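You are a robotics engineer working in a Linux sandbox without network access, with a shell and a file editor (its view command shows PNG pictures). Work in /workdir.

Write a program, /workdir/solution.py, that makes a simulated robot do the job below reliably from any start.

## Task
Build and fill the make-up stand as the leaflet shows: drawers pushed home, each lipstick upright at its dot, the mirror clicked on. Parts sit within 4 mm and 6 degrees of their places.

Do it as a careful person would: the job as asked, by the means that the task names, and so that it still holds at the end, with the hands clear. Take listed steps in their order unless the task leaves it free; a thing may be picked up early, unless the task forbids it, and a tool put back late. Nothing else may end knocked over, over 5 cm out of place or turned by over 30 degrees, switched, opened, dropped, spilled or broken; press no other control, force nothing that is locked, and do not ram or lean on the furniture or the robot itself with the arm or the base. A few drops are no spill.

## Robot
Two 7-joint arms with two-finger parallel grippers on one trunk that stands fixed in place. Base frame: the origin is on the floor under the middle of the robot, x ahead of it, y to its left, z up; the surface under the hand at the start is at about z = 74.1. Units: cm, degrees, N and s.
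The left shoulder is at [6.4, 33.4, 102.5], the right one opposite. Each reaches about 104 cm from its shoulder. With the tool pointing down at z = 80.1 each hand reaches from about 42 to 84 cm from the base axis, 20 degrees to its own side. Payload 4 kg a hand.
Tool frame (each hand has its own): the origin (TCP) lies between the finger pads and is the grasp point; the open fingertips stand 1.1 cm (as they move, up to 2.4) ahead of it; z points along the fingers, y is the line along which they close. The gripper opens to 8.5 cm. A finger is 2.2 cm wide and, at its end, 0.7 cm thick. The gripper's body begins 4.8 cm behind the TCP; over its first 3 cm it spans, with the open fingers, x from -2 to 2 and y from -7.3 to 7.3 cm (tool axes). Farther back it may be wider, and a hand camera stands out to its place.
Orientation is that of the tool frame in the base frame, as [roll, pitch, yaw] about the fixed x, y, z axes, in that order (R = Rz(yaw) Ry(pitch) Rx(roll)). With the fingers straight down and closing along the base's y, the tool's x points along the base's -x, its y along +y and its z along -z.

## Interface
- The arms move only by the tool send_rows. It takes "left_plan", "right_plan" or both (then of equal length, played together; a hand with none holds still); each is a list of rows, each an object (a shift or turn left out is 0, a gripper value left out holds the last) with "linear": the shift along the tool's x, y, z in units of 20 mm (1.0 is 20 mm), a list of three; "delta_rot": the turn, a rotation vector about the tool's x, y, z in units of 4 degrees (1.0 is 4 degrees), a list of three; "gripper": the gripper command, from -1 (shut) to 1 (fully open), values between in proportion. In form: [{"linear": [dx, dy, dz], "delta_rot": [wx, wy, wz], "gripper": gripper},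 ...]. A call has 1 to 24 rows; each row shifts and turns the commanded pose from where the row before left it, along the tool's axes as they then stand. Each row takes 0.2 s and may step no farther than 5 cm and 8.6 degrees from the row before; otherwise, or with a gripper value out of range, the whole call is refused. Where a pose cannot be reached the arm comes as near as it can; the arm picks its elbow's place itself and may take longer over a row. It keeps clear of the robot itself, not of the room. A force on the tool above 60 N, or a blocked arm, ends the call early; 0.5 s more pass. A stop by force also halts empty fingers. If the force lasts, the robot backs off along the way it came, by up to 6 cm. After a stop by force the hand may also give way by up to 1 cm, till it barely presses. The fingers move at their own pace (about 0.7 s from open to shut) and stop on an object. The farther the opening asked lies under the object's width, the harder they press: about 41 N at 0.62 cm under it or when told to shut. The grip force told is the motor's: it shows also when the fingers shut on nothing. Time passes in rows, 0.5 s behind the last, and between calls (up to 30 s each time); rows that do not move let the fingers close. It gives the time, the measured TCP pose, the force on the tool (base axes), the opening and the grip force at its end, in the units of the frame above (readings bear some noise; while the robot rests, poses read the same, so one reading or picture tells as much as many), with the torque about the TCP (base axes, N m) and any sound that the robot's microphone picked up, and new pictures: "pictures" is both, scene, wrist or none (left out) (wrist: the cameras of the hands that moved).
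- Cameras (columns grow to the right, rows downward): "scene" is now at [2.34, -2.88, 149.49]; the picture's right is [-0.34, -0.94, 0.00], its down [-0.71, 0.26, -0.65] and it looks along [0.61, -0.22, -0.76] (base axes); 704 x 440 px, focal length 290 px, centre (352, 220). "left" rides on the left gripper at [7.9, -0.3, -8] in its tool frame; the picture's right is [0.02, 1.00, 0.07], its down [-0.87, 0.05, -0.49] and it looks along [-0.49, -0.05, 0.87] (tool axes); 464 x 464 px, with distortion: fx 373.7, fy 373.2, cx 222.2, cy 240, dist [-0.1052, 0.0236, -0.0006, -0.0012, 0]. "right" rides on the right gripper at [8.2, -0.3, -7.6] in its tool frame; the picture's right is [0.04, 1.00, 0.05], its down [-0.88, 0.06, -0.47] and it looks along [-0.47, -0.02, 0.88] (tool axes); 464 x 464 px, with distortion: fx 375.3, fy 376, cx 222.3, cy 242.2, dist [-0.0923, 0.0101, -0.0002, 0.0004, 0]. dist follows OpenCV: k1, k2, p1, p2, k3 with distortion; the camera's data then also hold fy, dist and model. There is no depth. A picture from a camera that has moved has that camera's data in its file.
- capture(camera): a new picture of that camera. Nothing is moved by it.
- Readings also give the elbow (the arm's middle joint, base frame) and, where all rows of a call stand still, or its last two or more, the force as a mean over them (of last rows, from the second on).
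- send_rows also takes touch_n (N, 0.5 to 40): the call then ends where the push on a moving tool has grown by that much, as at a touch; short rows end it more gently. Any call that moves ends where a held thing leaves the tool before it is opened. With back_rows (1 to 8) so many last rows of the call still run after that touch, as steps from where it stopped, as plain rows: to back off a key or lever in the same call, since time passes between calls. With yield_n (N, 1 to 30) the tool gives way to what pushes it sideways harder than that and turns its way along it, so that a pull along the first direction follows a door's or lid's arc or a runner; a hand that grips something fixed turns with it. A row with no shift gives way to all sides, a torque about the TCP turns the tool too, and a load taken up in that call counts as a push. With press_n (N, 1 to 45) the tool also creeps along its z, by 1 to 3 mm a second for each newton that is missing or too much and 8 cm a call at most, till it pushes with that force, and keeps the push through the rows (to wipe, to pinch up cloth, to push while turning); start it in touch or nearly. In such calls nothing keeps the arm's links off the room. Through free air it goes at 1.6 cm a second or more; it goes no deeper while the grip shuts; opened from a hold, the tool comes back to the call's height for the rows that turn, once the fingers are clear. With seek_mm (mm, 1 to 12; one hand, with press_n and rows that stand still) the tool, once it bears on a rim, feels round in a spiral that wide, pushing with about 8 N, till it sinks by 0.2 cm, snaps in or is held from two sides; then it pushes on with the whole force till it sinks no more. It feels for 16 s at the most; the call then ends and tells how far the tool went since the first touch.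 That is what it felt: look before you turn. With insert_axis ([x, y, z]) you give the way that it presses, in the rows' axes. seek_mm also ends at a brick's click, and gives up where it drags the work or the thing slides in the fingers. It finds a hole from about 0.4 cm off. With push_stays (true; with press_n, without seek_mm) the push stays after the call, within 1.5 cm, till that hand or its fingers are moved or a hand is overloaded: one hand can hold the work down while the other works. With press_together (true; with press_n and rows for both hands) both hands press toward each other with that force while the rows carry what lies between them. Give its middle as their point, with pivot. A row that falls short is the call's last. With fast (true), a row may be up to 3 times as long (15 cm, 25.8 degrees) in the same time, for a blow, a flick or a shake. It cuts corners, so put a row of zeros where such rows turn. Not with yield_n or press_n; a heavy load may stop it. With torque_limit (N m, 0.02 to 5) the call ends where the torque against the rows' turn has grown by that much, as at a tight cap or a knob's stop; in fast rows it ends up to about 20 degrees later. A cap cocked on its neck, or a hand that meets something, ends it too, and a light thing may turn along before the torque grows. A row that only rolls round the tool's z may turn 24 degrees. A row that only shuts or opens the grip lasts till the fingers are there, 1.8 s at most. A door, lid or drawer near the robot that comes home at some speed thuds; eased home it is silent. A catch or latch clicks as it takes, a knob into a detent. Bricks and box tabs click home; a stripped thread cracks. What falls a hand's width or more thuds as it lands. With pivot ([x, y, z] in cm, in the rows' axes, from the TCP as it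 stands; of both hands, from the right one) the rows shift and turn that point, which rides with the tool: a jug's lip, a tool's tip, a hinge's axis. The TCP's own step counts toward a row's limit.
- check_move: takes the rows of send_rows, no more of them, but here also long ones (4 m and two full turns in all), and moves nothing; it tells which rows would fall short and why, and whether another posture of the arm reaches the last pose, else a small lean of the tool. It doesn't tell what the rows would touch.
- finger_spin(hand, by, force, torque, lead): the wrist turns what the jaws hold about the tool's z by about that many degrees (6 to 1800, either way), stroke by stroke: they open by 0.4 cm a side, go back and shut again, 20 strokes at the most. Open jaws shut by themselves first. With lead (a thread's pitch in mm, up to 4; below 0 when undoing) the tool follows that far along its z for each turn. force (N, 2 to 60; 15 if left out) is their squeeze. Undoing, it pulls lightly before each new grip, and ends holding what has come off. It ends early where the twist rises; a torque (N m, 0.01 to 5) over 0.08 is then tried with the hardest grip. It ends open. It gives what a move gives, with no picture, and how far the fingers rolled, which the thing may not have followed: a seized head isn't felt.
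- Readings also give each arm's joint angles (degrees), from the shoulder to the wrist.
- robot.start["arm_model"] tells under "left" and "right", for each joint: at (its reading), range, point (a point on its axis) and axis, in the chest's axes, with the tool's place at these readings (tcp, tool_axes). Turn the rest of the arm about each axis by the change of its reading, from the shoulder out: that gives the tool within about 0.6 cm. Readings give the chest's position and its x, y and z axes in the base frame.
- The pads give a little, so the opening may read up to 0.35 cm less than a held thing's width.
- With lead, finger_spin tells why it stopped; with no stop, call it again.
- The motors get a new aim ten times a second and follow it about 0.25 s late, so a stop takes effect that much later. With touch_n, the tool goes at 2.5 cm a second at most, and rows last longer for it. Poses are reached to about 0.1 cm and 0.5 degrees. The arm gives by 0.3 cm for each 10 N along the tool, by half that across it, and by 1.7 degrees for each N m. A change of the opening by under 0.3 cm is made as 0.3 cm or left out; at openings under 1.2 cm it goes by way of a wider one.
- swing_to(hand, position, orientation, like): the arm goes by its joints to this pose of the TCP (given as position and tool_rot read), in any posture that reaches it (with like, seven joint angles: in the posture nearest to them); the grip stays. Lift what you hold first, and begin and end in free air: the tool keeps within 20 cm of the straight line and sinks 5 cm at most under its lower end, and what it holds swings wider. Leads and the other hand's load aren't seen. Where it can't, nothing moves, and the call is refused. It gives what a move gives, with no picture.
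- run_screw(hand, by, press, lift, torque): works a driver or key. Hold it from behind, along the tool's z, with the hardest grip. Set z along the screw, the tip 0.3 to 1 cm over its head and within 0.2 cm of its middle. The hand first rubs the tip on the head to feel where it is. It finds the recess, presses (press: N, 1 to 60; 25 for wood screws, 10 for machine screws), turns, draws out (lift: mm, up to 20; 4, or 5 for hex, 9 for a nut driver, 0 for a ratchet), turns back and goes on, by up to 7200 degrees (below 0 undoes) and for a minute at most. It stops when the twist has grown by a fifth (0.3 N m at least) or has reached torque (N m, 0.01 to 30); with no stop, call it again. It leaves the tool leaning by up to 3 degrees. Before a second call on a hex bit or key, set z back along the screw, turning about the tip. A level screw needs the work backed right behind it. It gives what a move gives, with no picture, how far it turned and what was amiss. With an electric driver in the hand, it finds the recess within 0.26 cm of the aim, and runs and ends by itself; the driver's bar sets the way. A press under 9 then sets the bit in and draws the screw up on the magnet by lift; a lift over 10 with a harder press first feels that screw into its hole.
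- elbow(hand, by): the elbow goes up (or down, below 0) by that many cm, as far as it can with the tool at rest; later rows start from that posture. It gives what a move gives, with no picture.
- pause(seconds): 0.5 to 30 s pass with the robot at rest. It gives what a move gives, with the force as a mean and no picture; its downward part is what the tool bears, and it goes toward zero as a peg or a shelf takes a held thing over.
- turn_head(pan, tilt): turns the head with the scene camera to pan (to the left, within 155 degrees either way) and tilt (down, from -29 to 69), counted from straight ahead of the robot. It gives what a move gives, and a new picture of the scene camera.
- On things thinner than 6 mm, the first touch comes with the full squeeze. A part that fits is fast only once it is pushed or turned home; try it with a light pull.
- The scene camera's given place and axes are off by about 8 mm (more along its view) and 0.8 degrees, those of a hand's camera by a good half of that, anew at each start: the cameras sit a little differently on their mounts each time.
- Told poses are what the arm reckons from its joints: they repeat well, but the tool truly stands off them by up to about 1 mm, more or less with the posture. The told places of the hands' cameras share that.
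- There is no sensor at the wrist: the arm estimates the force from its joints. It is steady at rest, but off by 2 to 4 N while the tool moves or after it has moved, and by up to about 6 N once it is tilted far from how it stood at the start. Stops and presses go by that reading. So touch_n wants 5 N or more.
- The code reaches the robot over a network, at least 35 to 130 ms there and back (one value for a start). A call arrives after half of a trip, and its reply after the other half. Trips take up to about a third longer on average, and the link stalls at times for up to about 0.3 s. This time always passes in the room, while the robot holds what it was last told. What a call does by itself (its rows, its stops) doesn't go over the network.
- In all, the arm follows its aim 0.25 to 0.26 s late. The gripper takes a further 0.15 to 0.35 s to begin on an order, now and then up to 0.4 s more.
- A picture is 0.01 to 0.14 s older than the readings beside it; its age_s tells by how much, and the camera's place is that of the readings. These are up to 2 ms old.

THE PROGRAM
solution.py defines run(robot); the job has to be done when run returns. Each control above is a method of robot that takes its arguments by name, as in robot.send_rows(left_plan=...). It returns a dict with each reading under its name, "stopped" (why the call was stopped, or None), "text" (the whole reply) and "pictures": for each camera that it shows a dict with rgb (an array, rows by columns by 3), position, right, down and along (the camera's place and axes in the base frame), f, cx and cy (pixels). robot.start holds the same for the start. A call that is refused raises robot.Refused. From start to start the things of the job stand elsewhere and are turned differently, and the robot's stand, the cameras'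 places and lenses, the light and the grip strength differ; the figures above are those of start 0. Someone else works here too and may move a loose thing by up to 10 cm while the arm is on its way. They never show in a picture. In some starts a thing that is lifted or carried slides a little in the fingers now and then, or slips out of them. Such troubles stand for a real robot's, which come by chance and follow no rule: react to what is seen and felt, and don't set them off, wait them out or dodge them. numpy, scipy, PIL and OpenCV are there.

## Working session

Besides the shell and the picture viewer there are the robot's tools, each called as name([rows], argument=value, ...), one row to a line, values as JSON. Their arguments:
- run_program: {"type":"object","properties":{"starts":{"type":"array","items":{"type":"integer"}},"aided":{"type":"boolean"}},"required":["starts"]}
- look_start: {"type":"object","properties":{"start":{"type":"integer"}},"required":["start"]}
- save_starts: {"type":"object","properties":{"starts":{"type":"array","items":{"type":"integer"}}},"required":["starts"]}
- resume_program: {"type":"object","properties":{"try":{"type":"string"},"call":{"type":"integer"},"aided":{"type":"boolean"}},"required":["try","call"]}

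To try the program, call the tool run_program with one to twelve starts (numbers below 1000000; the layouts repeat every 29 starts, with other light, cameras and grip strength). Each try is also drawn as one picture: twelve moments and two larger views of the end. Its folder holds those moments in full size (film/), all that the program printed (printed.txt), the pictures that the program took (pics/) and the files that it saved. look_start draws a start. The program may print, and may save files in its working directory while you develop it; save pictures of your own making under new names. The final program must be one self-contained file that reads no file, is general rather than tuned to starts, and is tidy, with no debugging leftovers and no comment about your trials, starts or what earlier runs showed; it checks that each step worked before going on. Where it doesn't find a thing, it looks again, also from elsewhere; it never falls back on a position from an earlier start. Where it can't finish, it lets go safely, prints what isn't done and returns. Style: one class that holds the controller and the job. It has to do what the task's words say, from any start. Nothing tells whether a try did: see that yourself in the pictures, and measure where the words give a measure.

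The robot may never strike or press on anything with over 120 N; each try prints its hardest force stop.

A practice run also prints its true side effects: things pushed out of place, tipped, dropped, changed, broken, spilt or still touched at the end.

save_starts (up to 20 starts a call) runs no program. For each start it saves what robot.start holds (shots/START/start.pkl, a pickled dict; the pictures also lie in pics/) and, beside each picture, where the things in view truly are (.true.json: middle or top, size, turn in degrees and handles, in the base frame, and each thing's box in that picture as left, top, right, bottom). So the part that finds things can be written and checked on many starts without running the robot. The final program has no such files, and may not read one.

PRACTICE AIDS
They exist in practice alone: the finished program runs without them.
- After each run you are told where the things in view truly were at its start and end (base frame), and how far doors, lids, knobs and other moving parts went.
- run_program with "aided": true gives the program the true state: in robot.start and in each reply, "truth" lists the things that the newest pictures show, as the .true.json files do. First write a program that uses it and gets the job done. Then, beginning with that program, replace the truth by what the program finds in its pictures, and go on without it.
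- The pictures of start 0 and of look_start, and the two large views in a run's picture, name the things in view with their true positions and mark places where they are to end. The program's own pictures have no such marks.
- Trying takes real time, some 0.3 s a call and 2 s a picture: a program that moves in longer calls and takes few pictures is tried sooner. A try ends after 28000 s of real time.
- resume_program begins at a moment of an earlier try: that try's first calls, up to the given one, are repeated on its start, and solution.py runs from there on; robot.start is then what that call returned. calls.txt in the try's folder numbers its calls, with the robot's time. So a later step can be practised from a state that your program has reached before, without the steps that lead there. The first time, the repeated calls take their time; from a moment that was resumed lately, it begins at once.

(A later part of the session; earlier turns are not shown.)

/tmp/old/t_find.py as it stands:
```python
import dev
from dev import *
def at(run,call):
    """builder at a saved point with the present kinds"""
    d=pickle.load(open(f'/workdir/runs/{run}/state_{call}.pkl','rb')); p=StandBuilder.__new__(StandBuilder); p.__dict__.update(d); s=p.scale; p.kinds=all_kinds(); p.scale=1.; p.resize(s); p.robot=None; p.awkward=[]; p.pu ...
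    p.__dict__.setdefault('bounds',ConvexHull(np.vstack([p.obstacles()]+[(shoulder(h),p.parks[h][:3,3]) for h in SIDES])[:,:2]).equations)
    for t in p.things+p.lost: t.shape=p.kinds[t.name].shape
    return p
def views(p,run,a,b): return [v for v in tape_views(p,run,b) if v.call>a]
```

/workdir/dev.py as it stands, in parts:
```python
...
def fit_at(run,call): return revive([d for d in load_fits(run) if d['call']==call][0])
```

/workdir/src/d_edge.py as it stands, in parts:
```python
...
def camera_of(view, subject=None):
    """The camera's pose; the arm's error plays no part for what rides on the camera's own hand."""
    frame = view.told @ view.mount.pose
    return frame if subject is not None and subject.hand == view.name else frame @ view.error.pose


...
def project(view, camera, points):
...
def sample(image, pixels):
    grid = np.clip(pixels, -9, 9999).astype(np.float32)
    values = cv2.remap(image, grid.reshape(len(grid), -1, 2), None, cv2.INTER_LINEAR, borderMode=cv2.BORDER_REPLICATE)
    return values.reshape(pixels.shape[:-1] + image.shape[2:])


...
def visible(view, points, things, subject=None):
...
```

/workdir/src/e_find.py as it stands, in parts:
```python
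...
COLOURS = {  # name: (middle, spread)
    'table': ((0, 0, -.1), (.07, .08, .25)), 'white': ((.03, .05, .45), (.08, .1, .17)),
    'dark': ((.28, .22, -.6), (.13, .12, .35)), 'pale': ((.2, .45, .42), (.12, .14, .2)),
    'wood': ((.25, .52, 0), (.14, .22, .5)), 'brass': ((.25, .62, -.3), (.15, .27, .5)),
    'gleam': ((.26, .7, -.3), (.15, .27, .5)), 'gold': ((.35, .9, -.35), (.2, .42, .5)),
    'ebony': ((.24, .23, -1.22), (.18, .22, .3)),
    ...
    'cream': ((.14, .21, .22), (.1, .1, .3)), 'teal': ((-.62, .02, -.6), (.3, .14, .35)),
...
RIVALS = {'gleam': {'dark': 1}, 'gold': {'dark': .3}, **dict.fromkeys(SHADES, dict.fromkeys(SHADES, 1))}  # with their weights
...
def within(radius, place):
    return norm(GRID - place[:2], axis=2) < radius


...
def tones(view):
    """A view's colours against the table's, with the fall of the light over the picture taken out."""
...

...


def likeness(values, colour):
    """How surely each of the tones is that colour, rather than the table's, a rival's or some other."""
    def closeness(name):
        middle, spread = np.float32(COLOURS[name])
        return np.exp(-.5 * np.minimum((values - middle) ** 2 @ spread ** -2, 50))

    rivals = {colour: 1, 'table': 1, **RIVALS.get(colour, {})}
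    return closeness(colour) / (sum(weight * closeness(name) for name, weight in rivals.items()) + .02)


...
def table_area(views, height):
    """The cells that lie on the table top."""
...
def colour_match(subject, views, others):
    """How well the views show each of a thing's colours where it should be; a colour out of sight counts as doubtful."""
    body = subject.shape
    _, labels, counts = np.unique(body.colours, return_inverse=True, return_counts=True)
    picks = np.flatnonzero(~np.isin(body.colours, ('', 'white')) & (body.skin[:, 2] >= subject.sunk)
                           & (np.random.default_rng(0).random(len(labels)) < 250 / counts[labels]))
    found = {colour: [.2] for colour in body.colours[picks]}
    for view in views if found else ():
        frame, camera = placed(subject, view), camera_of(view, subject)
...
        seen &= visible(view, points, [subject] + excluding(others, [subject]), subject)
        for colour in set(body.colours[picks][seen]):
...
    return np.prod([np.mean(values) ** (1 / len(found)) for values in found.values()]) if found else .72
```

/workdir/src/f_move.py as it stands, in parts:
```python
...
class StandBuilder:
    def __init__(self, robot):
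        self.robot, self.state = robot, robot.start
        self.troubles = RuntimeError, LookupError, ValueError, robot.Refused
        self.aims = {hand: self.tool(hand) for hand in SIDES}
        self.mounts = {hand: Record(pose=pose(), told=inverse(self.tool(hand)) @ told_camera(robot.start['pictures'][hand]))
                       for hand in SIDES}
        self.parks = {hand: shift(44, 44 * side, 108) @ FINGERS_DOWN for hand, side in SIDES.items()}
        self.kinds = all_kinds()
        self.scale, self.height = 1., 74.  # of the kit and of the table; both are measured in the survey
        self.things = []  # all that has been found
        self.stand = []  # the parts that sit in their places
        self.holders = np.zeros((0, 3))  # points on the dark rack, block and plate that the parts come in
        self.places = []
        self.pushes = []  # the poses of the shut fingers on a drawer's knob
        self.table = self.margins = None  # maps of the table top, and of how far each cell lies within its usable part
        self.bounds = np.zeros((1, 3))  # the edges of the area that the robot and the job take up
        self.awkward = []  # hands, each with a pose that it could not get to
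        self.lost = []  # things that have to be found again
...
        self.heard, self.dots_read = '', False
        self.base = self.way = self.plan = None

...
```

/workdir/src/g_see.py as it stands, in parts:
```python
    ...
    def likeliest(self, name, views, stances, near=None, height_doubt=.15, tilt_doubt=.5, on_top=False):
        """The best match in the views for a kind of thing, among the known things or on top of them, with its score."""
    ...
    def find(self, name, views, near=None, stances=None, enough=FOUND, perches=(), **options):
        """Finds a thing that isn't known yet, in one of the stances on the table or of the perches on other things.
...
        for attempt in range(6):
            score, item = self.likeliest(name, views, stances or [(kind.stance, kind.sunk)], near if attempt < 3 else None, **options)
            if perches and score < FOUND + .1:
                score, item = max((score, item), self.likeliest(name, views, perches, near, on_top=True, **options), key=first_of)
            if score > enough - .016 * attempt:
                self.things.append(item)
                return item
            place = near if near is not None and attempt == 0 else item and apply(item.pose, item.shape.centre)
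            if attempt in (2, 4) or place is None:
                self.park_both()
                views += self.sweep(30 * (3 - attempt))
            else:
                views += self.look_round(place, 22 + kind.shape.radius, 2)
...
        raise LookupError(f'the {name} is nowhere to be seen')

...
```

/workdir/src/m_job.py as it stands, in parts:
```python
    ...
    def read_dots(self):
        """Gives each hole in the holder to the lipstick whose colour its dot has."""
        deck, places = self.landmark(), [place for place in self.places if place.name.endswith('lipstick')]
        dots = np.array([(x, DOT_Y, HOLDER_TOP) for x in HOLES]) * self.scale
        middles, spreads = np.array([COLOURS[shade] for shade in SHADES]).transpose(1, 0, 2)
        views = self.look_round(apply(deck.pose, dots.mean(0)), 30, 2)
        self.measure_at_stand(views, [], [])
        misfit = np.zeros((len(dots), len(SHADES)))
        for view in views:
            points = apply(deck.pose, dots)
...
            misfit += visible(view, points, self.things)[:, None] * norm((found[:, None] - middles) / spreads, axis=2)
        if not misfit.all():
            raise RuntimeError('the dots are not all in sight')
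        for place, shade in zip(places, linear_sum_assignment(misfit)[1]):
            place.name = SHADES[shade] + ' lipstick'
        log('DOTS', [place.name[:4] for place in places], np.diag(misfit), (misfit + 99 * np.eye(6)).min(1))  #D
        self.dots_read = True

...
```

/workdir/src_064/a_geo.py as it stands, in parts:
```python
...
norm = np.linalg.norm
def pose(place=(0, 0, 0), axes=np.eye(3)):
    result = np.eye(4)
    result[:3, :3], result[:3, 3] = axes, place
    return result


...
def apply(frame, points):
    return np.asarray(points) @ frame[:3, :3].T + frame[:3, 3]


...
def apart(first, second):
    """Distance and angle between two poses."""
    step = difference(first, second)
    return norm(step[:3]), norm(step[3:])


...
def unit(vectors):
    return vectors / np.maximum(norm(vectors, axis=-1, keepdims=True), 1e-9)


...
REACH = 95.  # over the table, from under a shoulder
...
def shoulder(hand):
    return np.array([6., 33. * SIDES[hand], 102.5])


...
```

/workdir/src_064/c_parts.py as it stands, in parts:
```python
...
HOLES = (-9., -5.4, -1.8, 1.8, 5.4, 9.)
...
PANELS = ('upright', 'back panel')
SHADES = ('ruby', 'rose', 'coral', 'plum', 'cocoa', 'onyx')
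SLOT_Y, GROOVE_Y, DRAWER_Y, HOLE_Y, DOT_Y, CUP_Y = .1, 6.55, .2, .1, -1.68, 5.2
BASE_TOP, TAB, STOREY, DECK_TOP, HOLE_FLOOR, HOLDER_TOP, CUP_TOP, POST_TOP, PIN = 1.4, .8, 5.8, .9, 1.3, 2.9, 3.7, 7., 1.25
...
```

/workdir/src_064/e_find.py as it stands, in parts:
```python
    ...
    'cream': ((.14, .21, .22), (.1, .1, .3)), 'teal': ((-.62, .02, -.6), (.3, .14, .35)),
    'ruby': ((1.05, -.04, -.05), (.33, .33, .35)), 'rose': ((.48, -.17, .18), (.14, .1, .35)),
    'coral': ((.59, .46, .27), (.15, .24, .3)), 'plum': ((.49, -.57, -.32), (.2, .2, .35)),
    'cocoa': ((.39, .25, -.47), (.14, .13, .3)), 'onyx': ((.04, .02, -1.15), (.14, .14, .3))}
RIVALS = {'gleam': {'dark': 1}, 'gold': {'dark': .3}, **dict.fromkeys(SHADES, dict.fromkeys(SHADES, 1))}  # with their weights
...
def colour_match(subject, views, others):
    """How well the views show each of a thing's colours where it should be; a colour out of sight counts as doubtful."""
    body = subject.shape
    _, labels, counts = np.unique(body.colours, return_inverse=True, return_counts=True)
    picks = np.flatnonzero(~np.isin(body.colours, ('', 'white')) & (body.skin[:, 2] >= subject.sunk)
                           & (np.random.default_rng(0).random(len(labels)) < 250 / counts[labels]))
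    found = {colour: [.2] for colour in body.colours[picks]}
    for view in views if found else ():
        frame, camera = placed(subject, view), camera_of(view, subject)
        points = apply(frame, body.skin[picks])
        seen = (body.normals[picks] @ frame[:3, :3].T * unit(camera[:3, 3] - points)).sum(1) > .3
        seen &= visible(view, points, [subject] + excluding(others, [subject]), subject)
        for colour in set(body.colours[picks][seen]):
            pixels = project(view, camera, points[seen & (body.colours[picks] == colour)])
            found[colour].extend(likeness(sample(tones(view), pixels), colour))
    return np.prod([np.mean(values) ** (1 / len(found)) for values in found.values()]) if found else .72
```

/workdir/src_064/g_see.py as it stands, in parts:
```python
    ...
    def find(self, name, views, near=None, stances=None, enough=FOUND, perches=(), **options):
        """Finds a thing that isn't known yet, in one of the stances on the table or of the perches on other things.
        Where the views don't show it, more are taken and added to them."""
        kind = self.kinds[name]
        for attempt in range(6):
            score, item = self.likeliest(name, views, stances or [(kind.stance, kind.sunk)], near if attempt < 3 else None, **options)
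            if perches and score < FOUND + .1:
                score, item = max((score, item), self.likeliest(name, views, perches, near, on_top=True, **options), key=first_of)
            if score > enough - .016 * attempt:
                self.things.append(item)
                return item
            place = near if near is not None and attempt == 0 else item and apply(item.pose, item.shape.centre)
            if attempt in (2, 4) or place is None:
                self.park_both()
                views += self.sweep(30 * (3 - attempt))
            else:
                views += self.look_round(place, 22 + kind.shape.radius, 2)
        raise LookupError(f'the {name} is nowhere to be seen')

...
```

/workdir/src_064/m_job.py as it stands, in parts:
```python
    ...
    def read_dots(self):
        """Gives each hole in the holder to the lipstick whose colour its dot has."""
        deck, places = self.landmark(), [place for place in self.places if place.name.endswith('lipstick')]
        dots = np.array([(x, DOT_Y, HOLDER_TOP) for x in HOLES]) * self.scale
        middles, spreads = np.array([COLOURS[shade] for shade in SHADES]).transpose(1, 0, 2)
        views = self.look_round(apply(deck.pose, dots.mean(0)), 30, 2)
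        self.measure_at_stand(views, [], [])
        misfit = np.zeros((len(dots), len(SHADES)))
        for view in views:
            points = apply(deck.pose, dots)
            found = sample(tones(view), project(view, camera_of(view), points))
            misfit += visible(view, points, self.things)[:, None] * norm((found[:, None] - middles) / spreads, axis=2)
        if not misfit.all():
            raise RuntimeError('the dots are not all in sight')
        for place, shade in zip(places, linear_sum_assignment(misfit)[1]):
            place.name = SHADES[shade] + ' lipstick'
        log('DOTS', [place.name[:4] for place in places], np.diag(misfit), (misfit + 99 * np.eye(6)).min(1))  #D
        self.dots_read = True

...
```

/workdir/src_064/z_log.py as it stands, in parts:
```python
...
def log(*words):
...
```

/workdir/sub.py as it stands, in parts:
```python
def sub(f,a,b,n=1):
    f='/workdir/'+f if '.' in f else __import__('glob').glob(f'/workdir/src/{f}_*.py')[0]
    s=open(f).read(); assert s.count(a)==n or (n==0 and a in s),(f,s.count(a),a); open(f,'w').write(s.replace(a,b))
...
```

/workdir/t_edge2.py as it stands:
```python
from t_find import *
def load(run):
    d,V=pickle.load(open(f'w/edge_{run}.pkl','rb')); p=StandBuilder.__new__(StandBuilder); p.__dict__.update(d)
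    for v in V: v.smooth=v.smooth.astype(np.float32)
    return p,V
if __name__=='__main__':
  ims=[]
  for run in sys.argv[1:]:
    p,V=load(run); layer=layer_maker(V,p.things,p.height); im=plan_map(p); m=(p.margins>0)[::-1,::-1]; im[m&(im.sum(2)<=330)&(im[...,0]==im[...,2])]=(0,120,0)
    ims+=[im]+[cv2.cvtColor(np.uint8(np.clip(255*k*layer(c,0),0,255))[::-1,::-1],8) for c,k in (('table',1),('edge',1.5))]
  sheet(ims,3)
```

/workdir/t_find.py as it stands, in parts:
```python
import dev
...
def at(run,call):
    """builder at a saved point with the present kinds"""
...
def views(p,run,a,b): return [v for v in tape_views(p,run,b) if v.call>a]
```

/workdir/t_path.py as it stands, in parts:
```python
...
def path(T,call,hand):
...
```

```bash
cd /workdir && cat > e26.py <<'EOF'
from sub import *
sub('e','''    'ruby': ((1.05, -.04, -.05), (.33, .33, .35)), 'rose': ((.48, -.17, .18), (.14, .1, .35)),
    'coral': ((.59, .46, .27), (.15, .24, .3)), 'plum': ((.49, -.57, -.32), (.2, .2, .35)),
    'cocoa': ((.39, .25, -.47), (.14, .13, .3)), 'onyx': ((.04, .02, -1.15), (.14, .14, .3))}''','''    'ruby': ((1.16, -.05, -.07), (.25, .35, .35)), 'rose': ((.47, -.16, .17), (.13, .1, .34)),
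    'coral': ((.59, .49, .23), (.14, .24, .31)), 'plum': ((.47, -.58, -.37), (.21, .17, .33)),
    'cocoa': ((.36, .27, -.53), (.12, .16, .26)), 'onyx': ((.03, .03, -1.13), (.11, .13, .36))}''')
sub('e','''def likeness(values, colour):''','''def evened(values, normals):
    """Tones of a lipstick's colour as if evenly lit: the more a face turns upward, the brighter and richer it looks."""
    lit = np.maximum(normals[..., 2:], 0) - .25
    return values * (1 - lit * [.25, .25, 0]) - lit * [0, 0, .37]


def likeness(values, colour):''')
sub('e','''        points = apply(frame, body.skin[picks])
        seen = (body.normals[picks] @ frame[:3, :3].T * unit(camera[:3, 3] - points)).sum(1) > .3
''','''        points, normals = apply(frame, body.skin[picks]), body.normals[picks] @ frame[:3, :3].T
        seen = (normals * unit(camera[:3, 3] - points)).sum(1) > .3
''')
sub('e','''            pixels = project(view, camera, points[seen & (body.colours[picks] == colour)])
            found[colour].extend(likeness(sample(tones(view), pixels), colour))
''','''            own = seen & (body.colours[picks] == colour)
            values = sample(tones(view), project(view, camera, points[own]))
            found[colour].extend(likeness(evened(values, normals[own]) if colour in SHADES else values, colour))
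''')
sub('m','found = sample(tones(view), project(view, camera_of(view), points))','found = evened(sample(tones(view), project(view, camera_of(view), points)), Z)')
sub('g','''        Where the views don't show it, more are taken and added to them."""
        kind = self.kinds[name]
''','''        Where the views don't show it, more are taken and added to them. At first all parts are there, so a weaker match
        will do for one that has been missed before."""
        kind, enough = self.kinds[name], enough - .04 * min(self.missed.count(name), 3) * (not self.stand)
''')
sub('g','''        raise LookupError(f'the {name} is nowhere''','''        self.missed.append(name)
        raise LookupError(f'the {name} is nowhere''')
sub('f','''        self.heard, self.dots_read''','''        self.missed = []  # the names of things that were sought in vain
        self.heard, self.dots_read''')
EOF
python e26.py && python build.py && sed -i 's/p.robot=None; p.awkward=\[\]/p.robot=None; p.missed=[]; p.awkward=[]/' t_find.py && sed -i '1,2d' extra.py && sed -i '1i\\n\nStandBuilder.missed = []\n\n' extra.py && cat > t_lip.py <<'EOF'
import sys,os; os.environ['OMP_NUM_THREADS']=os.environ['OPENBLAS_NUM_THREADS']='1'
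from t_edge2 import *
def one(run):
    if os.path.exists(f'w/edge_{run}.pkl'): p,V=load(run)
    else:
        c=min(int(f.split('_')[-1][:-4]) for f in glob.glob(f'runs/{run}/state_*.pkl') if 'state_119' not in f); p=at(run,c); V=views(p,run,0,min(c,50))
    true={t.name:t.pose for t in p.things}; p.table=table_area(V[:14],p.height)&(within(REACH, shoulder('left')) | within(REACH, shoulder('right')))
    p.things=[t for t in p.things if t.name in ('base','deck','drawer','leaflet')+PANELS]; out=[]
    for s in SHADES:
        sc,t=p.likeliest(s+' lipstick',V,[(pose(),0.)]); out.append(sc if apart(t.pose,true[t.name])[0]<1 else -sc); t.pose=true[t.name]; p.things.append(t)
    m=None; D=[l for l in open(f'runs/{run}/log.txt') if ' DOTS ' in l]
    if D:
        q,V,I=fit_at(run,int(D[0].split()[0])); P=apply(I[0].pose,np.array([(x, DOT_Y, HOLDER_TOP) for x in HOLES])*q.scale); mid,sp=np.array([COLOURS[s] for s in SHADES]).transpose(1,0,2)
        M=sum(visible(v,P,q.things)[:,None]*norm((evened(sample(tones(v),project(v,camera_of(v),P)),Z)[:,None]-mid)/sp,axis=2) for v in V)
        S=sorted((M[range(6),k].sum(),k) for k in itertools.permutations(range(6))); m=(S[1][0]-S[0][0])*(1 if str([SHADES[k][:4] for k in S[0][1]]) in D[0] else -1)
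    return run,out,m
if __name__=='__main__':
    import multiprocessing as mp
    runs=[f[7:-4] for f in sorted(glob.glob('w/edge_*.pkl'))]+[f'064_start{k}' for k in (159,160,161,162,166)]
    with mp.Pool(2) as P: O=P.map(one,runs,1)
    A=np.array([o[1] for o in O]); print(np.percentile(A,[0,5,50],axis=0).round(2))
    for r,o,m in O:
        if min(o)<.45: print(r,np.round(o,2))
    print(np.sort([o[2] for o in O if o[2] is not None]).round(1)[:12])
EOF
time python t_lip.py; cat runs/0[4-6]*/log.txt | grep " DOTS " | cut -d']' -f1 | cut -d'[' -f2 | sort | uniq -c
```

```text
2635 lines
0 1s likeliest ruby lipstick 0.63 1 [60.49 -44.88 73.5]
0 2s likeliest rose lipstick 0.61 1 [62.59 -16.21 73.47]
0 2s likeliest ruby lipstick 0.52 19 [64.23 -28.91 74.25]
0 3s likeliest coral lipstick 0.57 1 [44.75 -29.98 73.47]
0 4s likeliest plum lipstick 0.68 1 [61.59 -32.42 73.48]
0 4s likeliest rose lipstick 0.47 19 [43.92 -44.85 74.16]
0 4s likeliest cocoa lipstick 0.71 1 [57.25 -19.93 73.47]
0 5s likeliest coral lipstick 0.62 1 [67.97 -32.36 74.18]
0 5s likeliest onyx lipstick 0.71 1 [49.19 -18.65 73.45]
0 7s likeliest ruby lipstick 0.58 1 [53.35 -34.21 73.7]
0 7s likeliest plum lipstick 0.48 19 [62.77 -22.79 74.21]
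0 8s likeliest rose lipstick 0.54 1 [52.89 -53.18 73.71]
0 8s likeliest coral lipstick 0.59 1 [60.69 -55.42 73.72]
0 9s likeliest cocoa lipstick 0.53 19 [57.17 -39.96 74.17]
0 9s likeliest plum lipstick 0.55 1 [51.42 -56.29 73.71]
0 10s likeliest cocoa lipstick 0.59 1 [49.09 -39.24 73.77]
0 11s likeliest onyx lipstick 0.48 19 [72.74 -28.71 74.23]
0 11s likeliest onyx lipstick 0.60 1 [67.51 -40.24 73.75]
0 12s likeliest ruby lipstick 0.65 1 [63.72 -44.39 73.62]
0 12s likeliest ruby lipstick 0.58 1 [63.89 -30.48 74.63]
0 13s likeliest rose lipstick 0.66 1 [41.88 -21.71 73.65]
0 13s likeliest rose lipstick 0.56 1 [58.12 -23.39 74.75]
0 14s likeliest coral lipstick 0.68 1 [43.75 -63.73 73.62]
0 14s likeliest coral lipstick 0.60 1 [54.05 -43.42 74.67]
0 15s likeliest plum lipstick 0.61 1 [49.02 -41.35 73.63]
0 16s likeliest plum lipstick 0.44 19 [54.6 -20.98 74.6]
0 17s likeliest cocoa lipstick 0.49 19 [58.44 -23.99 73.59]
0 17s likeliest cocoa lipstick 0.59 1 [71.09 -55.28 74.69]
0 17s likeliest onyx lipstick 0.64 1 [57.61 -33.82 73.61]
0 18s likeliest onyx lipstick 0.62 1 [56.68 -48.14 74.71]
0 19s likeliest ruby lipstick 0.60 1 [61.43 -11.87 74.02]
0 20s likeliest rose lipstick 0.64 1 [72.86 -14.61 74]
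0 20s likeliest ruby lipstick 0.49 19 [50.47 -70.03 73.77]
0 21s likeliest coral lipstick 0.65 1 [78.62 -35.91 73.97]
0 22s likeliest rose lipstick 0.52 19 [41.16 -55.93 73.92]
0 23s likeliest coral lipstick 0.59 1 [52.21 -23.21 73.79]
0 23s likeliest plum lipstick 0.53 19 [64.82 -22.86 74.01]
0 24s likeliest cocoa lipstick 0.57 1 [73.47 -34.69 73.94]
0 24s likeliest plum lipstick 0.52 19 [61.89 -41.86 73.85]
0 24s likeliest onyx lipstick 0.60 1 [73.52 -27.82 73.97]
0 26s likeliest ruby lipstick 0.58 1 [59.87 -13.91 74.56]
0 26s likeliest cocoa lipstick 0.49 19 [67.07 -42.3 73.8]
0 27s likeliest rose lipstick 0.64 1 [58.68 -19.8 74.56]
0 27s likeliest onyx lipstick 0.59 1 [54.03 -50.48 73.78]
0 27s likeliest coral lipstick 0.68 1 [68.5 -51.33 74.54]
0 28s likeliest plum lipstick 0.62 1 [56.97 -34.79 74.57]
0 29s likeliest ruby lipstick 0.60 1 [66.79 -13.67 74.89]
0 29s likeliest cocoa lipstick 0.65 1 [56.1 -12.44 74.57]
0 29s likeliest rose lipstick 0.56 1 [54.8 -30.48 74.71]
0 30s likeliest onyx lipstick 0.69 1 [74.76 -31.13 74.59]
0 30s likeliest coral lipstick 0.49 19 [59.96 -15.41 74.86]
0 32s likeliest plum lipstick 0.51 19 [63.28 -18.38 74.88]
0 32s likeliest ruby lipstick 0.46 19 [36.49 -54.35 74.12]
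0 33s likeliest rose lipstick 0.56 1 [53.34 -45.06 74.13]
0 34s likeliest coral lipstick 0.59 1 [61.87 -28.72 74.11]
0 35s likeliest plum lipstick 0.58 1 [49.58 -62.3 74.2]
0 35s likeliest cocoa lipstick 0.34 59 [58.13 -43.31 74.62]
0 36s likeliest cocoa lipstick 0.62 1 [45.07 -27.29 74.13]
0 36s likeliest onyx lipstick 0.62 1 [62.77 -4.02 74.88]
0 37s likeliest onyx lipstick 0.64 1 [41.91 -23.6 74.15]
0 37s likeliest ruby lipstick 0.63 1 [54.01 -24.81 74.23]
0 38s likeliest ruby lipstick 0.61 1 [61.53 -8.6 74.08]
0 38s likeliest rose lipstick 0.60 1 [62.4 -23.15 74.18]
0 39s likeliest rose lipstick 0.60 1 [57.64 -25.68 74.03]
0 39s likeliest coral lipstick 0.64 1 [67.51 -47.41 74.26]
0 40s likeliest coral lipstick 0.65 1 [70.51 -21.46 74.1]
0 40s likeliest plum lipstick 0.61 1 [60.31 -46.2 74.29]
0 40s likeliest plum lipstick 0.55 1 [66.31 3.25 74.14]
0 41s likeliest cocoa lipstick 0.65 1 [54.33 -13.87 74.23]
0 42s likeliest onyx lipstick 0.65 1 [59.46 -32.52 74.27]
0 42s likeliest cocoa lipstick 0.51 19 [63.35 -15.8 74.06]
0 43s likeliest ruby lipstick 0.60 1 [56.83 -6.83 74.03]
0 43s likeliest onyx lipstick 0.59 1 [65.52 -7.26 74.11]
0 44s likeliest rose lipstick 0.63 1 [63.08 -18.23 74.04]
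0 45s likeliest ruby lipstick 0.58 1 [62 -17.23 73.28]
0 45s likeliest coral lipstick 0.67 1 [63.75 -32.86 74.03]
0 46s likeliest rose lipstick 0.57 1 [58.56 -27.6 73.29]
0 46s likeliest plum lipstick 0.61 1 [62.05 -44.42 74.06]
0 47s likeliest coral lipstick 0.56 1 [44.07 -37.36 73.31]
0 47s likeliest cocoa lipstick 0.67 1 [56.78 -16.64 74.07]
0 47s likeliest plum lipstick 0.58 1 [77.45 -18.97 73.27]
0 48s likeliest onyx lipstick 0.64 1 [60.16 -30.43 74.06]
0 48s likeliest cocoa lipstick 0.62 1 [59.15 -41.37 73.25]
0 49s likeliest ruby lipstick 0.63 1 [80.36 -30.41 73.88]
0 49s likeliest onyx lipstick 0.62 1 [51.39 -32.08 73.36]
0 50s likeliest rose lipstick 0.58 1 [64.87 -2.39 73.94]
0 50s likeliest coral lipstick 0.70 1 [77.94 -24.11 73.98]
0 51s likeliest plum lipstick 0.61 1 [68.88 -12.04 73.98]
0 51s likeliest ruby lipstick 0.52 19 [65.02 -27.24 73.95]
0 52s likeliest cocoa lipstick 0.61 1 [59.51 -11.33 73.96]
0 52s likeliest rose lipstick 0.56 1 [63.65 -17.54 73.99]
0 53s likeliest onyx lipstick 0.65 1 [66.72 -22.04 73.99]
0 53s likeliest coral lipstick 0.66 1 [75.05 -1.83 73.92]
0 54s likeliest plum lipstick 0.64 1 [69.2 -4.61 73.93]
0 55s likeliest cocoa lipstick 0.64 1 [60.34 -0.4 73.96]
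0 55s likeliest ruby lipstick 0.50 19 [54.8 -13.79 74.25]
0 56s likeliest onyx lipstick 0.69 1 [65.03 -9.58 73.97]
0 57s likeliest ruby lipstick 0.62 1 [66.49 -10.02 73.03]
0 57s likeliest rose lipstick 0.53 19 [58.66 0.71 74.28]
0 58s likeliest coral lipstick 0.57 1 [59.46 -4.6 74.29]
0 59s likeliest plum lipstick 0.59 1 [63.43 -16.43 74.3]
0 60s likeliest cocoa lipstick 0.55 1 [58.76 -22.51 74.27]
0 60s likeliest rose lipstick 0.30 59 [58.11 -45.13 73.16]
0 61s likeliest onyx lipstick 0.65 1 [56.01 -7.05 74.27]
0 61s likeliest coral lipstick 0.55 1 [56.79 -25.83 73.14]
0 62s likeliest plum lipstick 0.56 1 [57.19 -31.31 73.18]
0 62s likeliest ruby lipstick 0.63 1 [55.76 -43.36 73.81]
0 63s likeliest cocoa lipstick 0.60 1 [57.84 -8.15 73.06]
0 64s likeliest onyx lipstick 0.58 1 [73.32 -7.11 73.06]
0 64s likeliest rose lipstick 0.50 19 [66.25 -52.29 73.79]
0 65s likeliest ruby lipstick 0.63 1 [58.49 -54.67 74.9]
0 66s likeliest coral lipstick 0.53 19 [60.17 -39.11 73.77]
0 66s likeliest rose lipstick 0.65 1 [61.05 -37.32 74.86]
0 67s likeliest plum lipstick 0.64 1 [75 -25.68 73.79]
0 67s likeliest coral lipstick 0.72 1 [71.71 -34.19 74.83]
0 68s likeliest cocoa lipstick 0.66 1 [76.06 -31.66 73.82]
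0 68s likeliest plum lipstick 0.56 1 [39.11 -67.96 74.89]
0 69s likeliest onyx lipstick 0.60 1 [64.57 -22.26 73.8]
0 70s likeliest cocoa lipstick 0.51 19 [45.87 -63.75 74.83]
0 70s likeliest ruby lipstick 0.54 1 [62.3 -35.31 74.82]
0 71s likeliest onyx lipstick 0.69 1 [59.51 -45.2 74.88]
0 71s likeliest rose lipstick 0.62 1 [58.9 -22.4 74.8]
0 72s likeliest coral lipstick 0.65 1 [58.72 -13.21 74.76]
0 72s likeliest ruby lipstick 0.61 1 [62.02 -39.61 74.09]
0 73s likeliest rose lipstick 0.61 1 [54.35 -25.84 74.1]
0 73s likeliest plum lipstick 0.53 1 [63.59 -24.4 74.82]
0 74s likeliest coral lipstick 0.62 1 [59.25 -45.96 74.07]
0 74s likeliest cocoa lipstick 0.55 1 [68.48 -6.64 74.73]
0 75s likeliest plum lipstick 0.56 1 [79.13 -65.15 74.07]
0 76s likeliest cocoa lipstick 0.63 4 [66.18 -53.94 74.02]
0 76s likeliest onyx lipstick 0.53 19 [54.98 2.94 74.81]
0 77s likeliest onyx lipstick 0.60 1 [74 -59.9 74.09]
0 78s likeliest ruby lipstick 0.60 1 [64.18 -28.96 74.19]
0 79s likeliest ruby lipstick 0.44 19 [60.41 -44.92 73.42]
0 80s likeliest rose lipstick 0.62 1 [62.43 -16.32 73.55]
0 81s likeliest coral lipstick 0.54 1 [44.63 -29.94 73.51]
0 82s likeliest rose lipstick 0.38 59 [43.89 -44.83 74.26]
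0 82s likeliest plum lipstick 0.53 19 [61.5 -32.48 73.47]
0 83s likeliest coral lipstick 0.70 1 [67.93 -32.34 74.14]
0 83s likeliest cocoa lipstick 0.62 1 [57.09 -20.01 73.53]
0 83s likeliest plum lipstick 0.60 1 [62.7 -22.83 74.19]
0 84s likeliest onyx lipstick 0.63 1 [49.06 -18.65 73.52]
0 85s likeliest cocoa lipstick 0.64 6 [57.13 -39.98 74.18]
0 86s likeliest onyx lipstick 0.63 1 [72.7 -28.73 74.17]
0 86s likeliest ruby lipstick 0.40 59 [60.41 -44.9 73.49]
0 87s likeliest ruby lipstick 0.55 1 [73.14 -16.32 74.71]
0 87s likeliest rose lipstick 0.58 1 [62.45 -16.33 73.53]
0 88s likeliest rose lipstick 0.62 1 [81.22 -24.06 74.75]
0 88s likeliest coral lipstick 0.53 19 [44.66 -29.95 73.5]
0 89s likeliest coral lipstick 0.65 1 [85.08 -27.38 74.79]
0 89s likeliest plum lipstick 0.56 1 [82.23 -38.38 74.79]
0 89s likeliest plum lipstick 0.50 19 [61.5 -32.45 73.54]
0 90s likeliest cocoa lipstick 0.61 1 [57.1 -20.01 73.51]
0 91s likeliest onyx lipstick 0.59 1 [49.06 -18.65 73.49]
0 91s likeliest cocoa lipstick 0.52 19 [68.09 -15.58 74.74]
0 92s likeliest onyx lipstick 0.61 1 [64.55 -11.78 74.73]
0 92s likeliest ruby lipstick 0.58 1 [62.82 -33.61 73.38]
0 93s likeliest rose lipstick 0.61 1 [60.81 -3.24 73.41]
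0 94s likeliest ruby lipstick 0.59 1 [71.63 -36.19 73.06]
0 94s likeliest coral lipstick 0.63 1 [66.83 -28.5 73.39]
0 95s likeliest rose lipstick 0.61 1 [63.57 -30.23 73.07]
0 95s likeliest plum lipstick 0.64 1 [53.85 -3.78 73.42]
0 95s likeliest coral lipstick 0.60 1 [62.69 -21.02 73.05]
0 96s likeliest cocoa lipstick 0.66 1 [62.54 -16.59 73.4]
0 96s likeliest plum lipstick 0.56 1 [67.01 -26.43 73.07]
0 97s likeliest onyx lipstick 0.68 1 [60.66 -21.48 73.36]
0 97s likeliest cocoa lipstick 0.58 1 [63.76 -16.39 73.06]
0 98s likeliest ruby lipstick 0.56 1 [54.04 -24.82 74.21]
0 98s likeliest onyx lipstick 0.63 1 [74.82 -27.92 73.08]
0 99s likeliest rose lipstick 0.58 1 [62.47 -23.15 74.22]
0 100s likeliest ruby lipstick 0.66 1 [80.24 -30.54 73.86]
0 100s likeliest coral lipstick 0.64 1 [67.59 -47.46 74.22]
0 100s likeliest rose lipstick 0.55 1 [64.7 -2.45 73.89]
0 101s likeliest coral lipstick 0.74 1 [77.84 -24.23 73.94]
0 101s likeliest plum lipstick 0.46 19 [60.36 -46.24 74.27]
0 102s likeliest plum lipstick 0.57 1 [68.71 -12.19 73.93]
0 102s likeliest cocoa lipstick 0.64 1 [54.34 -13.83 74.23]
0 103s likeliest cocoa lipstick 0.61 1 [59.41 -11.39 73.96]
0 103s likeliest onyx lipstick 0.69 1 [59.53 -32.49 74.19]
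0 104s likeliest onyx lipstick 0.63 1 [66.6 -22.16 73.97]
0 104s likeliest ruby lipstick 0.62 1 [66.42 -10.07 73.17]
0 105s likeliest ruby lipstick 0.56 1 [58.45 -54.68 74.85]
0 105s likeliest rose lipstick 0.65 1 [58.15 -45.1 73.13]
0 106s likeliest rose lipstick 0.60 1 [61 -37.34 74.81]
0 106s likeliest coral lipstick 0.70 1 [56.8 -25.79 73.2]
0 107s likeliest coral lipstick 0.65 1 [71.69 -34.22 74.81]
0 107s likeliest plum lipstick 0.65 1 [57.19 -31.29 73.19]
0 108s likeliest plum lipstick 0.62 1 [39.11 -67.85 74.99]
0 108s likeliest cocoa lipstick 0.68 1 [57.84 -8.06 73.23]
0 108s likeliest cocoa lipstick 0.64 1 [45.86 -63.67 74.95]
0 109s likeliest onyx lipstick 0.64 1 [73.22 -7.17 73.19]
0 109s likeliest onyx lipstick 0.64 1 [59.48 -45.21 74.8]
0 111s likeliest ruby lipstick 0.61 1 [53.32 -34.2 73.68]
0 111s likeliest ruby lipstick 0.47 19 [60.4 -44.92 73.42]
0 112s likeliest rose lipstick 0.64 1 [52.93 -53.16 73.71]
0 112s likeliest rose lipstick 0.61 1 [62.44 -16.31 73.54]
0 112s likeliest coral lipstick 0.69 1 [60.7 -55.39 73.66]
0 113s likeliest coral lipstick 0.55 1 [44.64 -29.95 73.49]
0 113s likeliest plum lipstick 0.63 1 [51.41 -56.33 73.71]
0 113s likeliest plum lipstick 0.54 1 [61.51 -32.48 73.48]
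0 114s likeliest cocoa lipstick 0.70 1 [49.06 -39.28 73.73]
0 114s likeliest cocoa lipstick 0.63 1 [57.1 -20 73.52]
0 115s likeliest onyx lipstick 0.72 1 [67.5 -40.23 73.69]
0 115s likeliest onyx lipstick 0.63 1 [49.07 -18.68 73.48]
0 116s likeliest ruby lipstick 0.63 1 [63.64 -44.37 73.79]
0 116s likeliest ruby lipstick 0.64 1 [63.99 -30.37 74.6]
0 117s likeliest rose lipstick 0.60 1 [41.81 -21.71 73.76]
0 117s likeliest rose lipstick 0.61 1 [58.18 -23.35 74.62]
0 118s likeliest coral lipstick 0.64 1 [43.65 -63.71 73.79]
0 118s likeliest coral lipstick 0.57 1 [54.14 -43.39 74.64]
0 119s likeliest plum lipstick 0.59 1 [48.93 -41.31 73.83]
0 119s likeliest plum lipstick 0.60 1 [54.61 -20.76 74.65]
0 119s likeliest cocoa lipstick 0.54 1 [58.39 -23.99 73.69]
0 120s likeliest cocoa lipstick 0.65 1 [71.28 -55.21 74.59]
0 120s likeliest onyx lipstick 0.66 1 [57.54 -33.81 73.73]
0 120s likeliest onyx lipstick 0.69 1 [56.82 -48.1 74.63]
0 122s likeliest ruby lipstick 0.65 1 [68.23 -3.93 74.15]
0 122s likeliest ruby lipstick 0.61 1 [72.1 -1.22 73.5]
0 122s likeliest rose lipstick 0.66 1 [72.42 -16.58 74.16]
0 123s likeliest rose lipstick 0.58 1 [73.71 2.35 73.52]
0 123s likeliest coral lipstick 0.67 1 [70.25 2.42 74.14]
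0 123s likeliest coral lipstick 0.57 1 [59.1 -11.71 73.48]
0 124s likeliest plum lipstick 0.58 1 [63.07 -7.28 74.18]
0 125s likeliest plum lipstick 0.51 19 [80.97 -27.61 73.5]
0 125s likeliest cocoa lipstick 0.53 1 [74.88 -10.79 74.15]
0 126s likeliest cocoa lipstick 0.59 1 [72.57 -8.62 73.48]
0 126s likeliest onyx lipstick 0.67 1 [74.32 -0.72 74.14]
0 126s likeliest onyx lipstick 0.64 1 [60.57 -3.96 73.5]
0 128s likeliest ruby lipstick 0.64 1 [80.25 -30.44 74.07]
0 128s likeliest ruby lipstick 0.48 19 [55.72 -43.34 73.69]
0 128s likeliest rose lipstick 0.62 1 [64.85 -2.39 74.02]
0 129s likeliest rose lipstick 0.61 1 [66.25 -52.28 73.76]
0 129s likeliest coral lipstick 0.67 1 [77.89 -24.13 74.07]
0 129s likeliest coral lipstick 0.63 1 [60.15 -39.09 73.77]
0 130s likeliest plum lipstick 0.68 1 [68.88 -12.04 74.04]
0 131s likeliest cocoa lipstick 0.66 1 [59.49 -11.37 74.06]
0 131s likeliest plum lipstick 0.53 19 [75.01 -25.63 73.75]
0 132s likeliest onyx lipstick 0.66 1 [66.65 -22.08 74.09]
0 132s likeliest cocoa lipstick 0.65 1 [76.08 -31.6 73.78]
0 133s likeliest ruby lipstick 0.60 1 [61.41 -11.81 74.04]
0 134s likeliest rose lipstick 0.63 1 [72.83 -14.52 74.02]
0 135s likeliest coral lipstick 0.69 1 [78.64 -35.91 73.99]
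0 135s likeliest onyx lipstick 0.35 59 [64.69 -21.84 73.97]
0 136s likeliest plum lipstick 0.57 1 [64.81 -22.82 74.03]
0 137s likeliest ruby lipstick 0.54 1 [50.49 -69.96 73.77]
0 137s likeliest cocoa lipstick 0.46 19 [73.47 -34.67 74.02]
0 138s likeliest rose lipstick 0.53 19 [41.1 -55.87 73.78]
0 138s likeliest onyx lipstick 0.59 1 [73.51 -27.81 74]
0 139s likeliest coral lipstick 0.64 1 [52.25 -23.16 73.81]
0 139s likeliest ruby lipstick 0.58 1 [59.82 -13.87 74.56]
0 140s likeliest plum lipstick 0.58 1 [61.85 -41.78 73.84]
0 140s likeliest rose lipstick 0.62 1 [58.63 -19.79 74.56]
0 141s likeliest cocoa lipstick 0.58 1 [67.03 -42.23 73.83]
0 141s likeliest coral lipstick 0.68 1 [68.41 -51.25 74.55]
0 141s likeliest onyx lipstick 0.67 1 [53.99 -50.43 73.77]
0 142s likeliest plum lipstick 0.56 1 [56.9 -34.76 74.54]
0 142s likeliest cocoa lipstick 0.56 1 [56.04 -12.4 74.56]
0 142s likeliest ruby lipstick 0.55 1 [52.24 -41.99 73.47]
0 143s likeliest onyx lipstick 0.58 1 [74.71 -31.08 74.52]
0 143s likeliest rose lipstick 0.61 1 [52.88 -24.64 73.44]
0 144s likeliest coral lipstick 0.65 1 [54.02 -33.56 73.45]
0 144s likeliest ruby lipstick 0.57 1 [66.77 -30.14 73.28]
0 145s likeliest plum lipstick 0.63 1 [49.9 -50.14 73.49]
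0 145s likeliest rose lipstick 0.58 1 [57.21 -14.28 73.29]
0 145s likeliest cocoa lipstick 0.62 1 [49.92 -27.93 73.46]
0 146s likeliest coral lipstick 0.62 1 [70.05 -34.66 73.26]
0 146s likeliest onyx lipstick 0.64 1 [70.96 -53.8 73.49]
0 147s likeliest plum lipstick 0.52 19 [53.92 -19.55 73.38]
0 147s likeliest ruby lipstick 0.65 1 [66.66 -13.45 74.76]
0 148s likeliest rose lipstick 0.55 1 [54.71 -30.39 74.84]
0 148s likeliest cocoa lipstick 0.53 19 [61.19 -43.65 73.21]
0 149s likeliest coral lipstick 0.64 1 [59.79 -15.28 74.77]
0 149s likeliest onyx lipstick 0.56 1 [63.71 -58 73.23]
0 150s likeliest plum lipstick 0.61 1 [63.19 -18.24 74.81]
0 151s likeliest cocoa lipstick 0.62 1 [58.01 -43.18 74.69]
0 151s likeliest ruby lipstick 0.52 19 [36.49 -54.44 74.09]
0 151s likeliest onyx lipstick 0.69 1 [62.62 -3.8 74.82]
0 152s likeliest rose lipstick 0.62 1 [53.41 -45.15 74.06]
0 153s likeliest ruby lipstick 0.61 1 [61.54 -8.54 74.05]
0 153s likeliest rose lipstick 0.57 1 [57.66 -25.67 74.09]
0 153s likeliest coral lipstick 0.50 19 [61.92 -28.77 74.12]
0 154s likeliest coral lipstick 0.69 1 [70.55 -21.4 74.09]
0 154s likeliest plum lipstick 0.68 1 [49.62 -62.41 74.13]
0 155s likeliest cocoa lipstick 0.60 2 [45.13 -27.35 74.04]
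0 156s likeliest plum lipstick 0.49 19 [66.32 3.27 74.1]
0 156s likeliest onyx lipstick 0.70 1 [41.94 -23.65 74.06]
0 156s likeliest cocoa lipstick 0.54 1 [63.36 -15.76 74.05]
0 157s likeliest onyx lipstick 0.58 1 [65.52 -7.22 74.11]
0 157s likeliest ruby lipstick 0.65 1 [66.65 -13.44 74.78]
0 158s likeliest rose lipstick 0.55 1 [54.71 -30.39 74.87]
0 158s likeliest ruby lipstick 0.65 1 [56.85 -6.8 74.02]
0 159s likeliest coral lipstick 0.63 1 [59.79 -15.26 74.79]
0 159s likeliest rose lipstick 0.61 1 [63.09 -18.2 74.06]
0 159s likeliest plum lipstick 0.61 1 [63.19 -18.23 74.83]
0 160s likeliest coral lipstick 0.69 1 [63.81 -32.87 74]
0 160s likeliest cocoa lipstick 0.62 1 [57.99 -43.17 74.67]
0 160s likeliest plum lipstick 0.56 1 [62.1 -44.41 73.99]
0 161s likeliest onyx lipstick 0.67 1 [62.62 -3.78 74.82]
0 161s likeliest cocoa lipstick 0.66 1 [56.8 -16.62 74.09]
0 162s likeliest onyx lipstick 0.69 1 [60.2 -30.46 74.04]
0 162s likeliest ruby lipstick 0.60 1 [62.02 -17.26 73.3]
0 163s likeliest rose lipstick 0.60 1 [58.59 -27.6 73.31]
0 163s likeliest ruby lipstick 0.54 1 [65.08 -27.22 73.99]
0 164s likeliest coral lipstick 0.66 1 [44.09 -37.35 73.33]
0 165s likeliest plum lipstick 0.56 1 [77.45 -19.04 73.32]
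0 165s likeliest rose lipstick 0.52 19 [63.66 -17.54 73.99]
0 165s likeliest coral lipstick 0.64 1 [75.05 -1.84 73.99]
0 166s likeliest cocoa lipstick 0.64 3 [59.18 -41.36 73.28]
0 166s likeliest plum lipstick 0.59 1 [69.18 -4.61 74.01]
0 166s likeliest onyx lipstick 0.64 1 [51.43 -32.05 73.44]
0 167s likeliest cocoa lipstick 0.61 1 [60.35 -0.4 74.01]
0 168s likeliest ruby lipstick 0.59 1 [54.81 -13.72 74.24]
0 168s likeliest onyx lipstick 0.68 1 [65.03 -9.56 73.99]
0 168s likeliest rose lipstick 0.63 1 [58.66 0.75 74.24]
0 169s likeliest coral lipstick 0.71 1 [59.47 -4.54 74.25]
0 170s likeliest ruby lipstick 0.48 19 [62.3 -35.26 74.8]
0 170s likeliest plum lipstick 0.62 1 [63.47 -16.36 74.27]
0 170s likeliest rose lipstick 0.54 1 [58.85 -22.41 74.83]
0 171s likeliest cocoa lipstick 0.60 1 [58.77 -22.45 74.26]
0 171s likeliest coral lipstick 0.63 1 [58.71 -13.16 74.85]
0 172s likeliest onyx lipstick 0.66 1 [56.02 -6.99 74.22]
0 172s likeliest plum lipstick 0.52 19 [63.57 -24.39 74.86]
0 173s likeliest ruby lipstick 0.62 1 [62.06 -39.58 74.21]
0 173s likeliest cocoa lipstick 0.62 1 [68.45 -6.61 74.83]
0 174s likeliest rose lipstick 0.63 1 [54.36 -25.8 74.24]
0 174s likeliest onyx lipstick 0.66 1 [54.96 2.96 74.82]
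0 175s likeliest coral lipstick 0.61 1 [59.3 -46 74.07]
0 175s likeliest plum lipstick 0.57 1 [79.25 -65.29 74.09]
0 176s likeliest ruby lipstick 0.46 19 [64.1 -28.84 74.17]
0 176s likeliest cocoa lipstick 0.63 9 [66.23 -54.02 74.09]
0 177s likeliest rose lipstick 0.56 1 [43.83 -44.79 74.19]
0 177s likeliest onyx lipstick 0.65 1 [74.04 -60 74.18]
0 178s likeliest coral lipstick 0.70 1 [67.85 -32.23 74.16]
0 178s likeliest plum lipstick 0.55 1 [62.64 -22.73 74.17]
48 179s likeliest ruby lipstick 0.63 1 [60.43 -44.73 73.42]
48 180s likeliest rose lipstick 0.56 1 [62.52 -16.14 73.48]
0 180s likeliest cocoa lipstick 0.50 19 [57.1 -39.85 74.19]
48 181s likeliest coral lipstick 0.59 1 [44.69 -29.83 73.44]
0 181s likeliest onyx lipstick 0.54 1 [72.6 -28.61 74.17]
48 181s likeliest plum lipstick 0.62 1 [61.53 -32.27 73.46]
48 182s likeliest cocoa lipstick 0.58 1 [57.22 -19.83 73.48]
44 183s likeliest ruby lipstick 0.63 1 [53.32 -34.24 73.79]
48 183s likeliest onyx lipstick 0.67 1 [49.15 -18.56 73.46]
44 184s likeliest rose lipstick 0.63 1 [52.83 -53.18 73.81]
44 184s likeliest coral lipstick 0.65 1 [60.62 -55.42 73.76]
47 185s likeliest ruby lipstick 0.60 1 [63.73 -44.34 73.62]
44 185s likeliest plum lipstick 0.62 1 [51.31 -56.37 73.75]
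47 186s likeliest rose lipstick 0.55 1 [41.93 -21.69 73.71]
44 186s likeliest cocoa lipstick 0.66 1 [48.98 -39.31 73.85]
44 187s likeliest onyx lipstick 0.64 1 [67.44 -40.3 73.77]
47 188s likeliest coral lipstick 0.40 59 [43.73 -63.72 73.63]
47 189s likeliest ruby lipstick 0.60 1 [63.96 -30.43 74.61]
47 189s likeliest plum lipstick 0.59 1 [49.01 -41.31 73.63]
47 189s likeliest rose lipstick 0.61 1 [58.16 -23.37 74.68]
47 190s likeliest cocoa lipstick 0.56 1 [58.49 -23.93 73.6]
47 190s likeliest coral lipstick 0.69 1 [54.12 -43.38 74.63]
47 191s likeliest onyx lipstick 0.67 1 [57.64 -33.77 73.63]
47 191s likeliest plum lipstick 0.60 1 [54.6 -20.83 74.66]
47 192s likeliest cocoa lipstick 0.58 1 [71.22 -55.24 74.63]
49 192s likeliest ruby lipstick 0.64 1 [73.09 -16.48 74.75]
47 192s likeliest onyx lipstick 0.64 1 [56.77 -48.12 74.57]
49 193s likeliest rose lipstick 0.64 1 [81.17 -24.25 74.79]
49 194s likeliest coral lipstick 0.71 1 [85.01 -27.57 74.8]
49 194s likeliest plum lipstick 0.63 1 [82.17 -38.59 74.79]
49 195s likeliest cocoa lipstick 0.64 1 [68.04 -15.72 74.78]
49 196s likeliest onyx lipstick 0.64 1 [64.48 -11.94 74.78]
[[0.4  0.3  0.4  0.44 0.34 0.35]
 [0.46 0.5  0.53 0.49 0.49 0.54]
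 [0.6  0.6  0.64 0.58 0.61 0.64]]
050_start104 [0.58 0.56 0.6  0.44 0.59 0.62]
053_start115 [0.6  0.56 0.49 0.51 0.34 0.62]
057_start124 [0.62 0.3  0.55 0.56 0.6  0.58]
057_start129 [0.6  0.38 0.7  0.6  0.64 0.63]
057_start130 [0.44 0.62 0.54 0.53 0.62 0.63]
058_start130 [0.4  0.58 0.53 0.5  0.61 0.59]
060_start154 [0.48 0.61 0.63 0.53 0.65 0.35]
064_start161 [0.6  0.55 0.4  0.59 0.56 0.67]
[3.8 3.9 4.  4.3 4.7 5.  5.  5.2 5.7 5.9 6.  6. ]
     87 'ruby', 'rose', 'cora', 'plum', 'coco', 'onyx'
real	3m16.899s
user	6m11.844s
sys	0m12.238s
```

```bash
cd /workdir && sed -i 's/^def one(run):/dev.log=lambda *a:0\ndef one(run):/' t_lip.py; grep -m3 "likeliest rose" runs/057_start124/log.txt runs/057_start129/log.txt | cut -d/ -f2-;  grep -m3 "likeliest cocoa" runs/053_start115/log.txt; grep -m3 "likeliest onyx" runs/060_start154/log.txt; python build.py
```

```text
057_start124/log.txt:49 182s likeliest rose lipstick 0.27 59 [58.13 -45.17 73.04]
057_start124/log.txt:57 198s likeliest rose lipstick 0.51 19 [58.09 -45.13 73.08]
057_start129/log.txt:48 186s likeliest rose lipstick 0.33 59 [43.89 -44.83 74.28]
057_start129/log.txt:55 203s likeliest rose lipstick 0.44 19 [43.91 -44.83 74.2]
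52 175s likeliest cocoa lipstick 0.31 59 [58.09 -43.3 74.65]
60 193s likeliest cocoa lipstick 0.55 1 [58.07 -43.27 74.81]
46 83s likeliest onyx lipstick 0.59 1 [64.57 -22.2 73.79]
2635 lines
```

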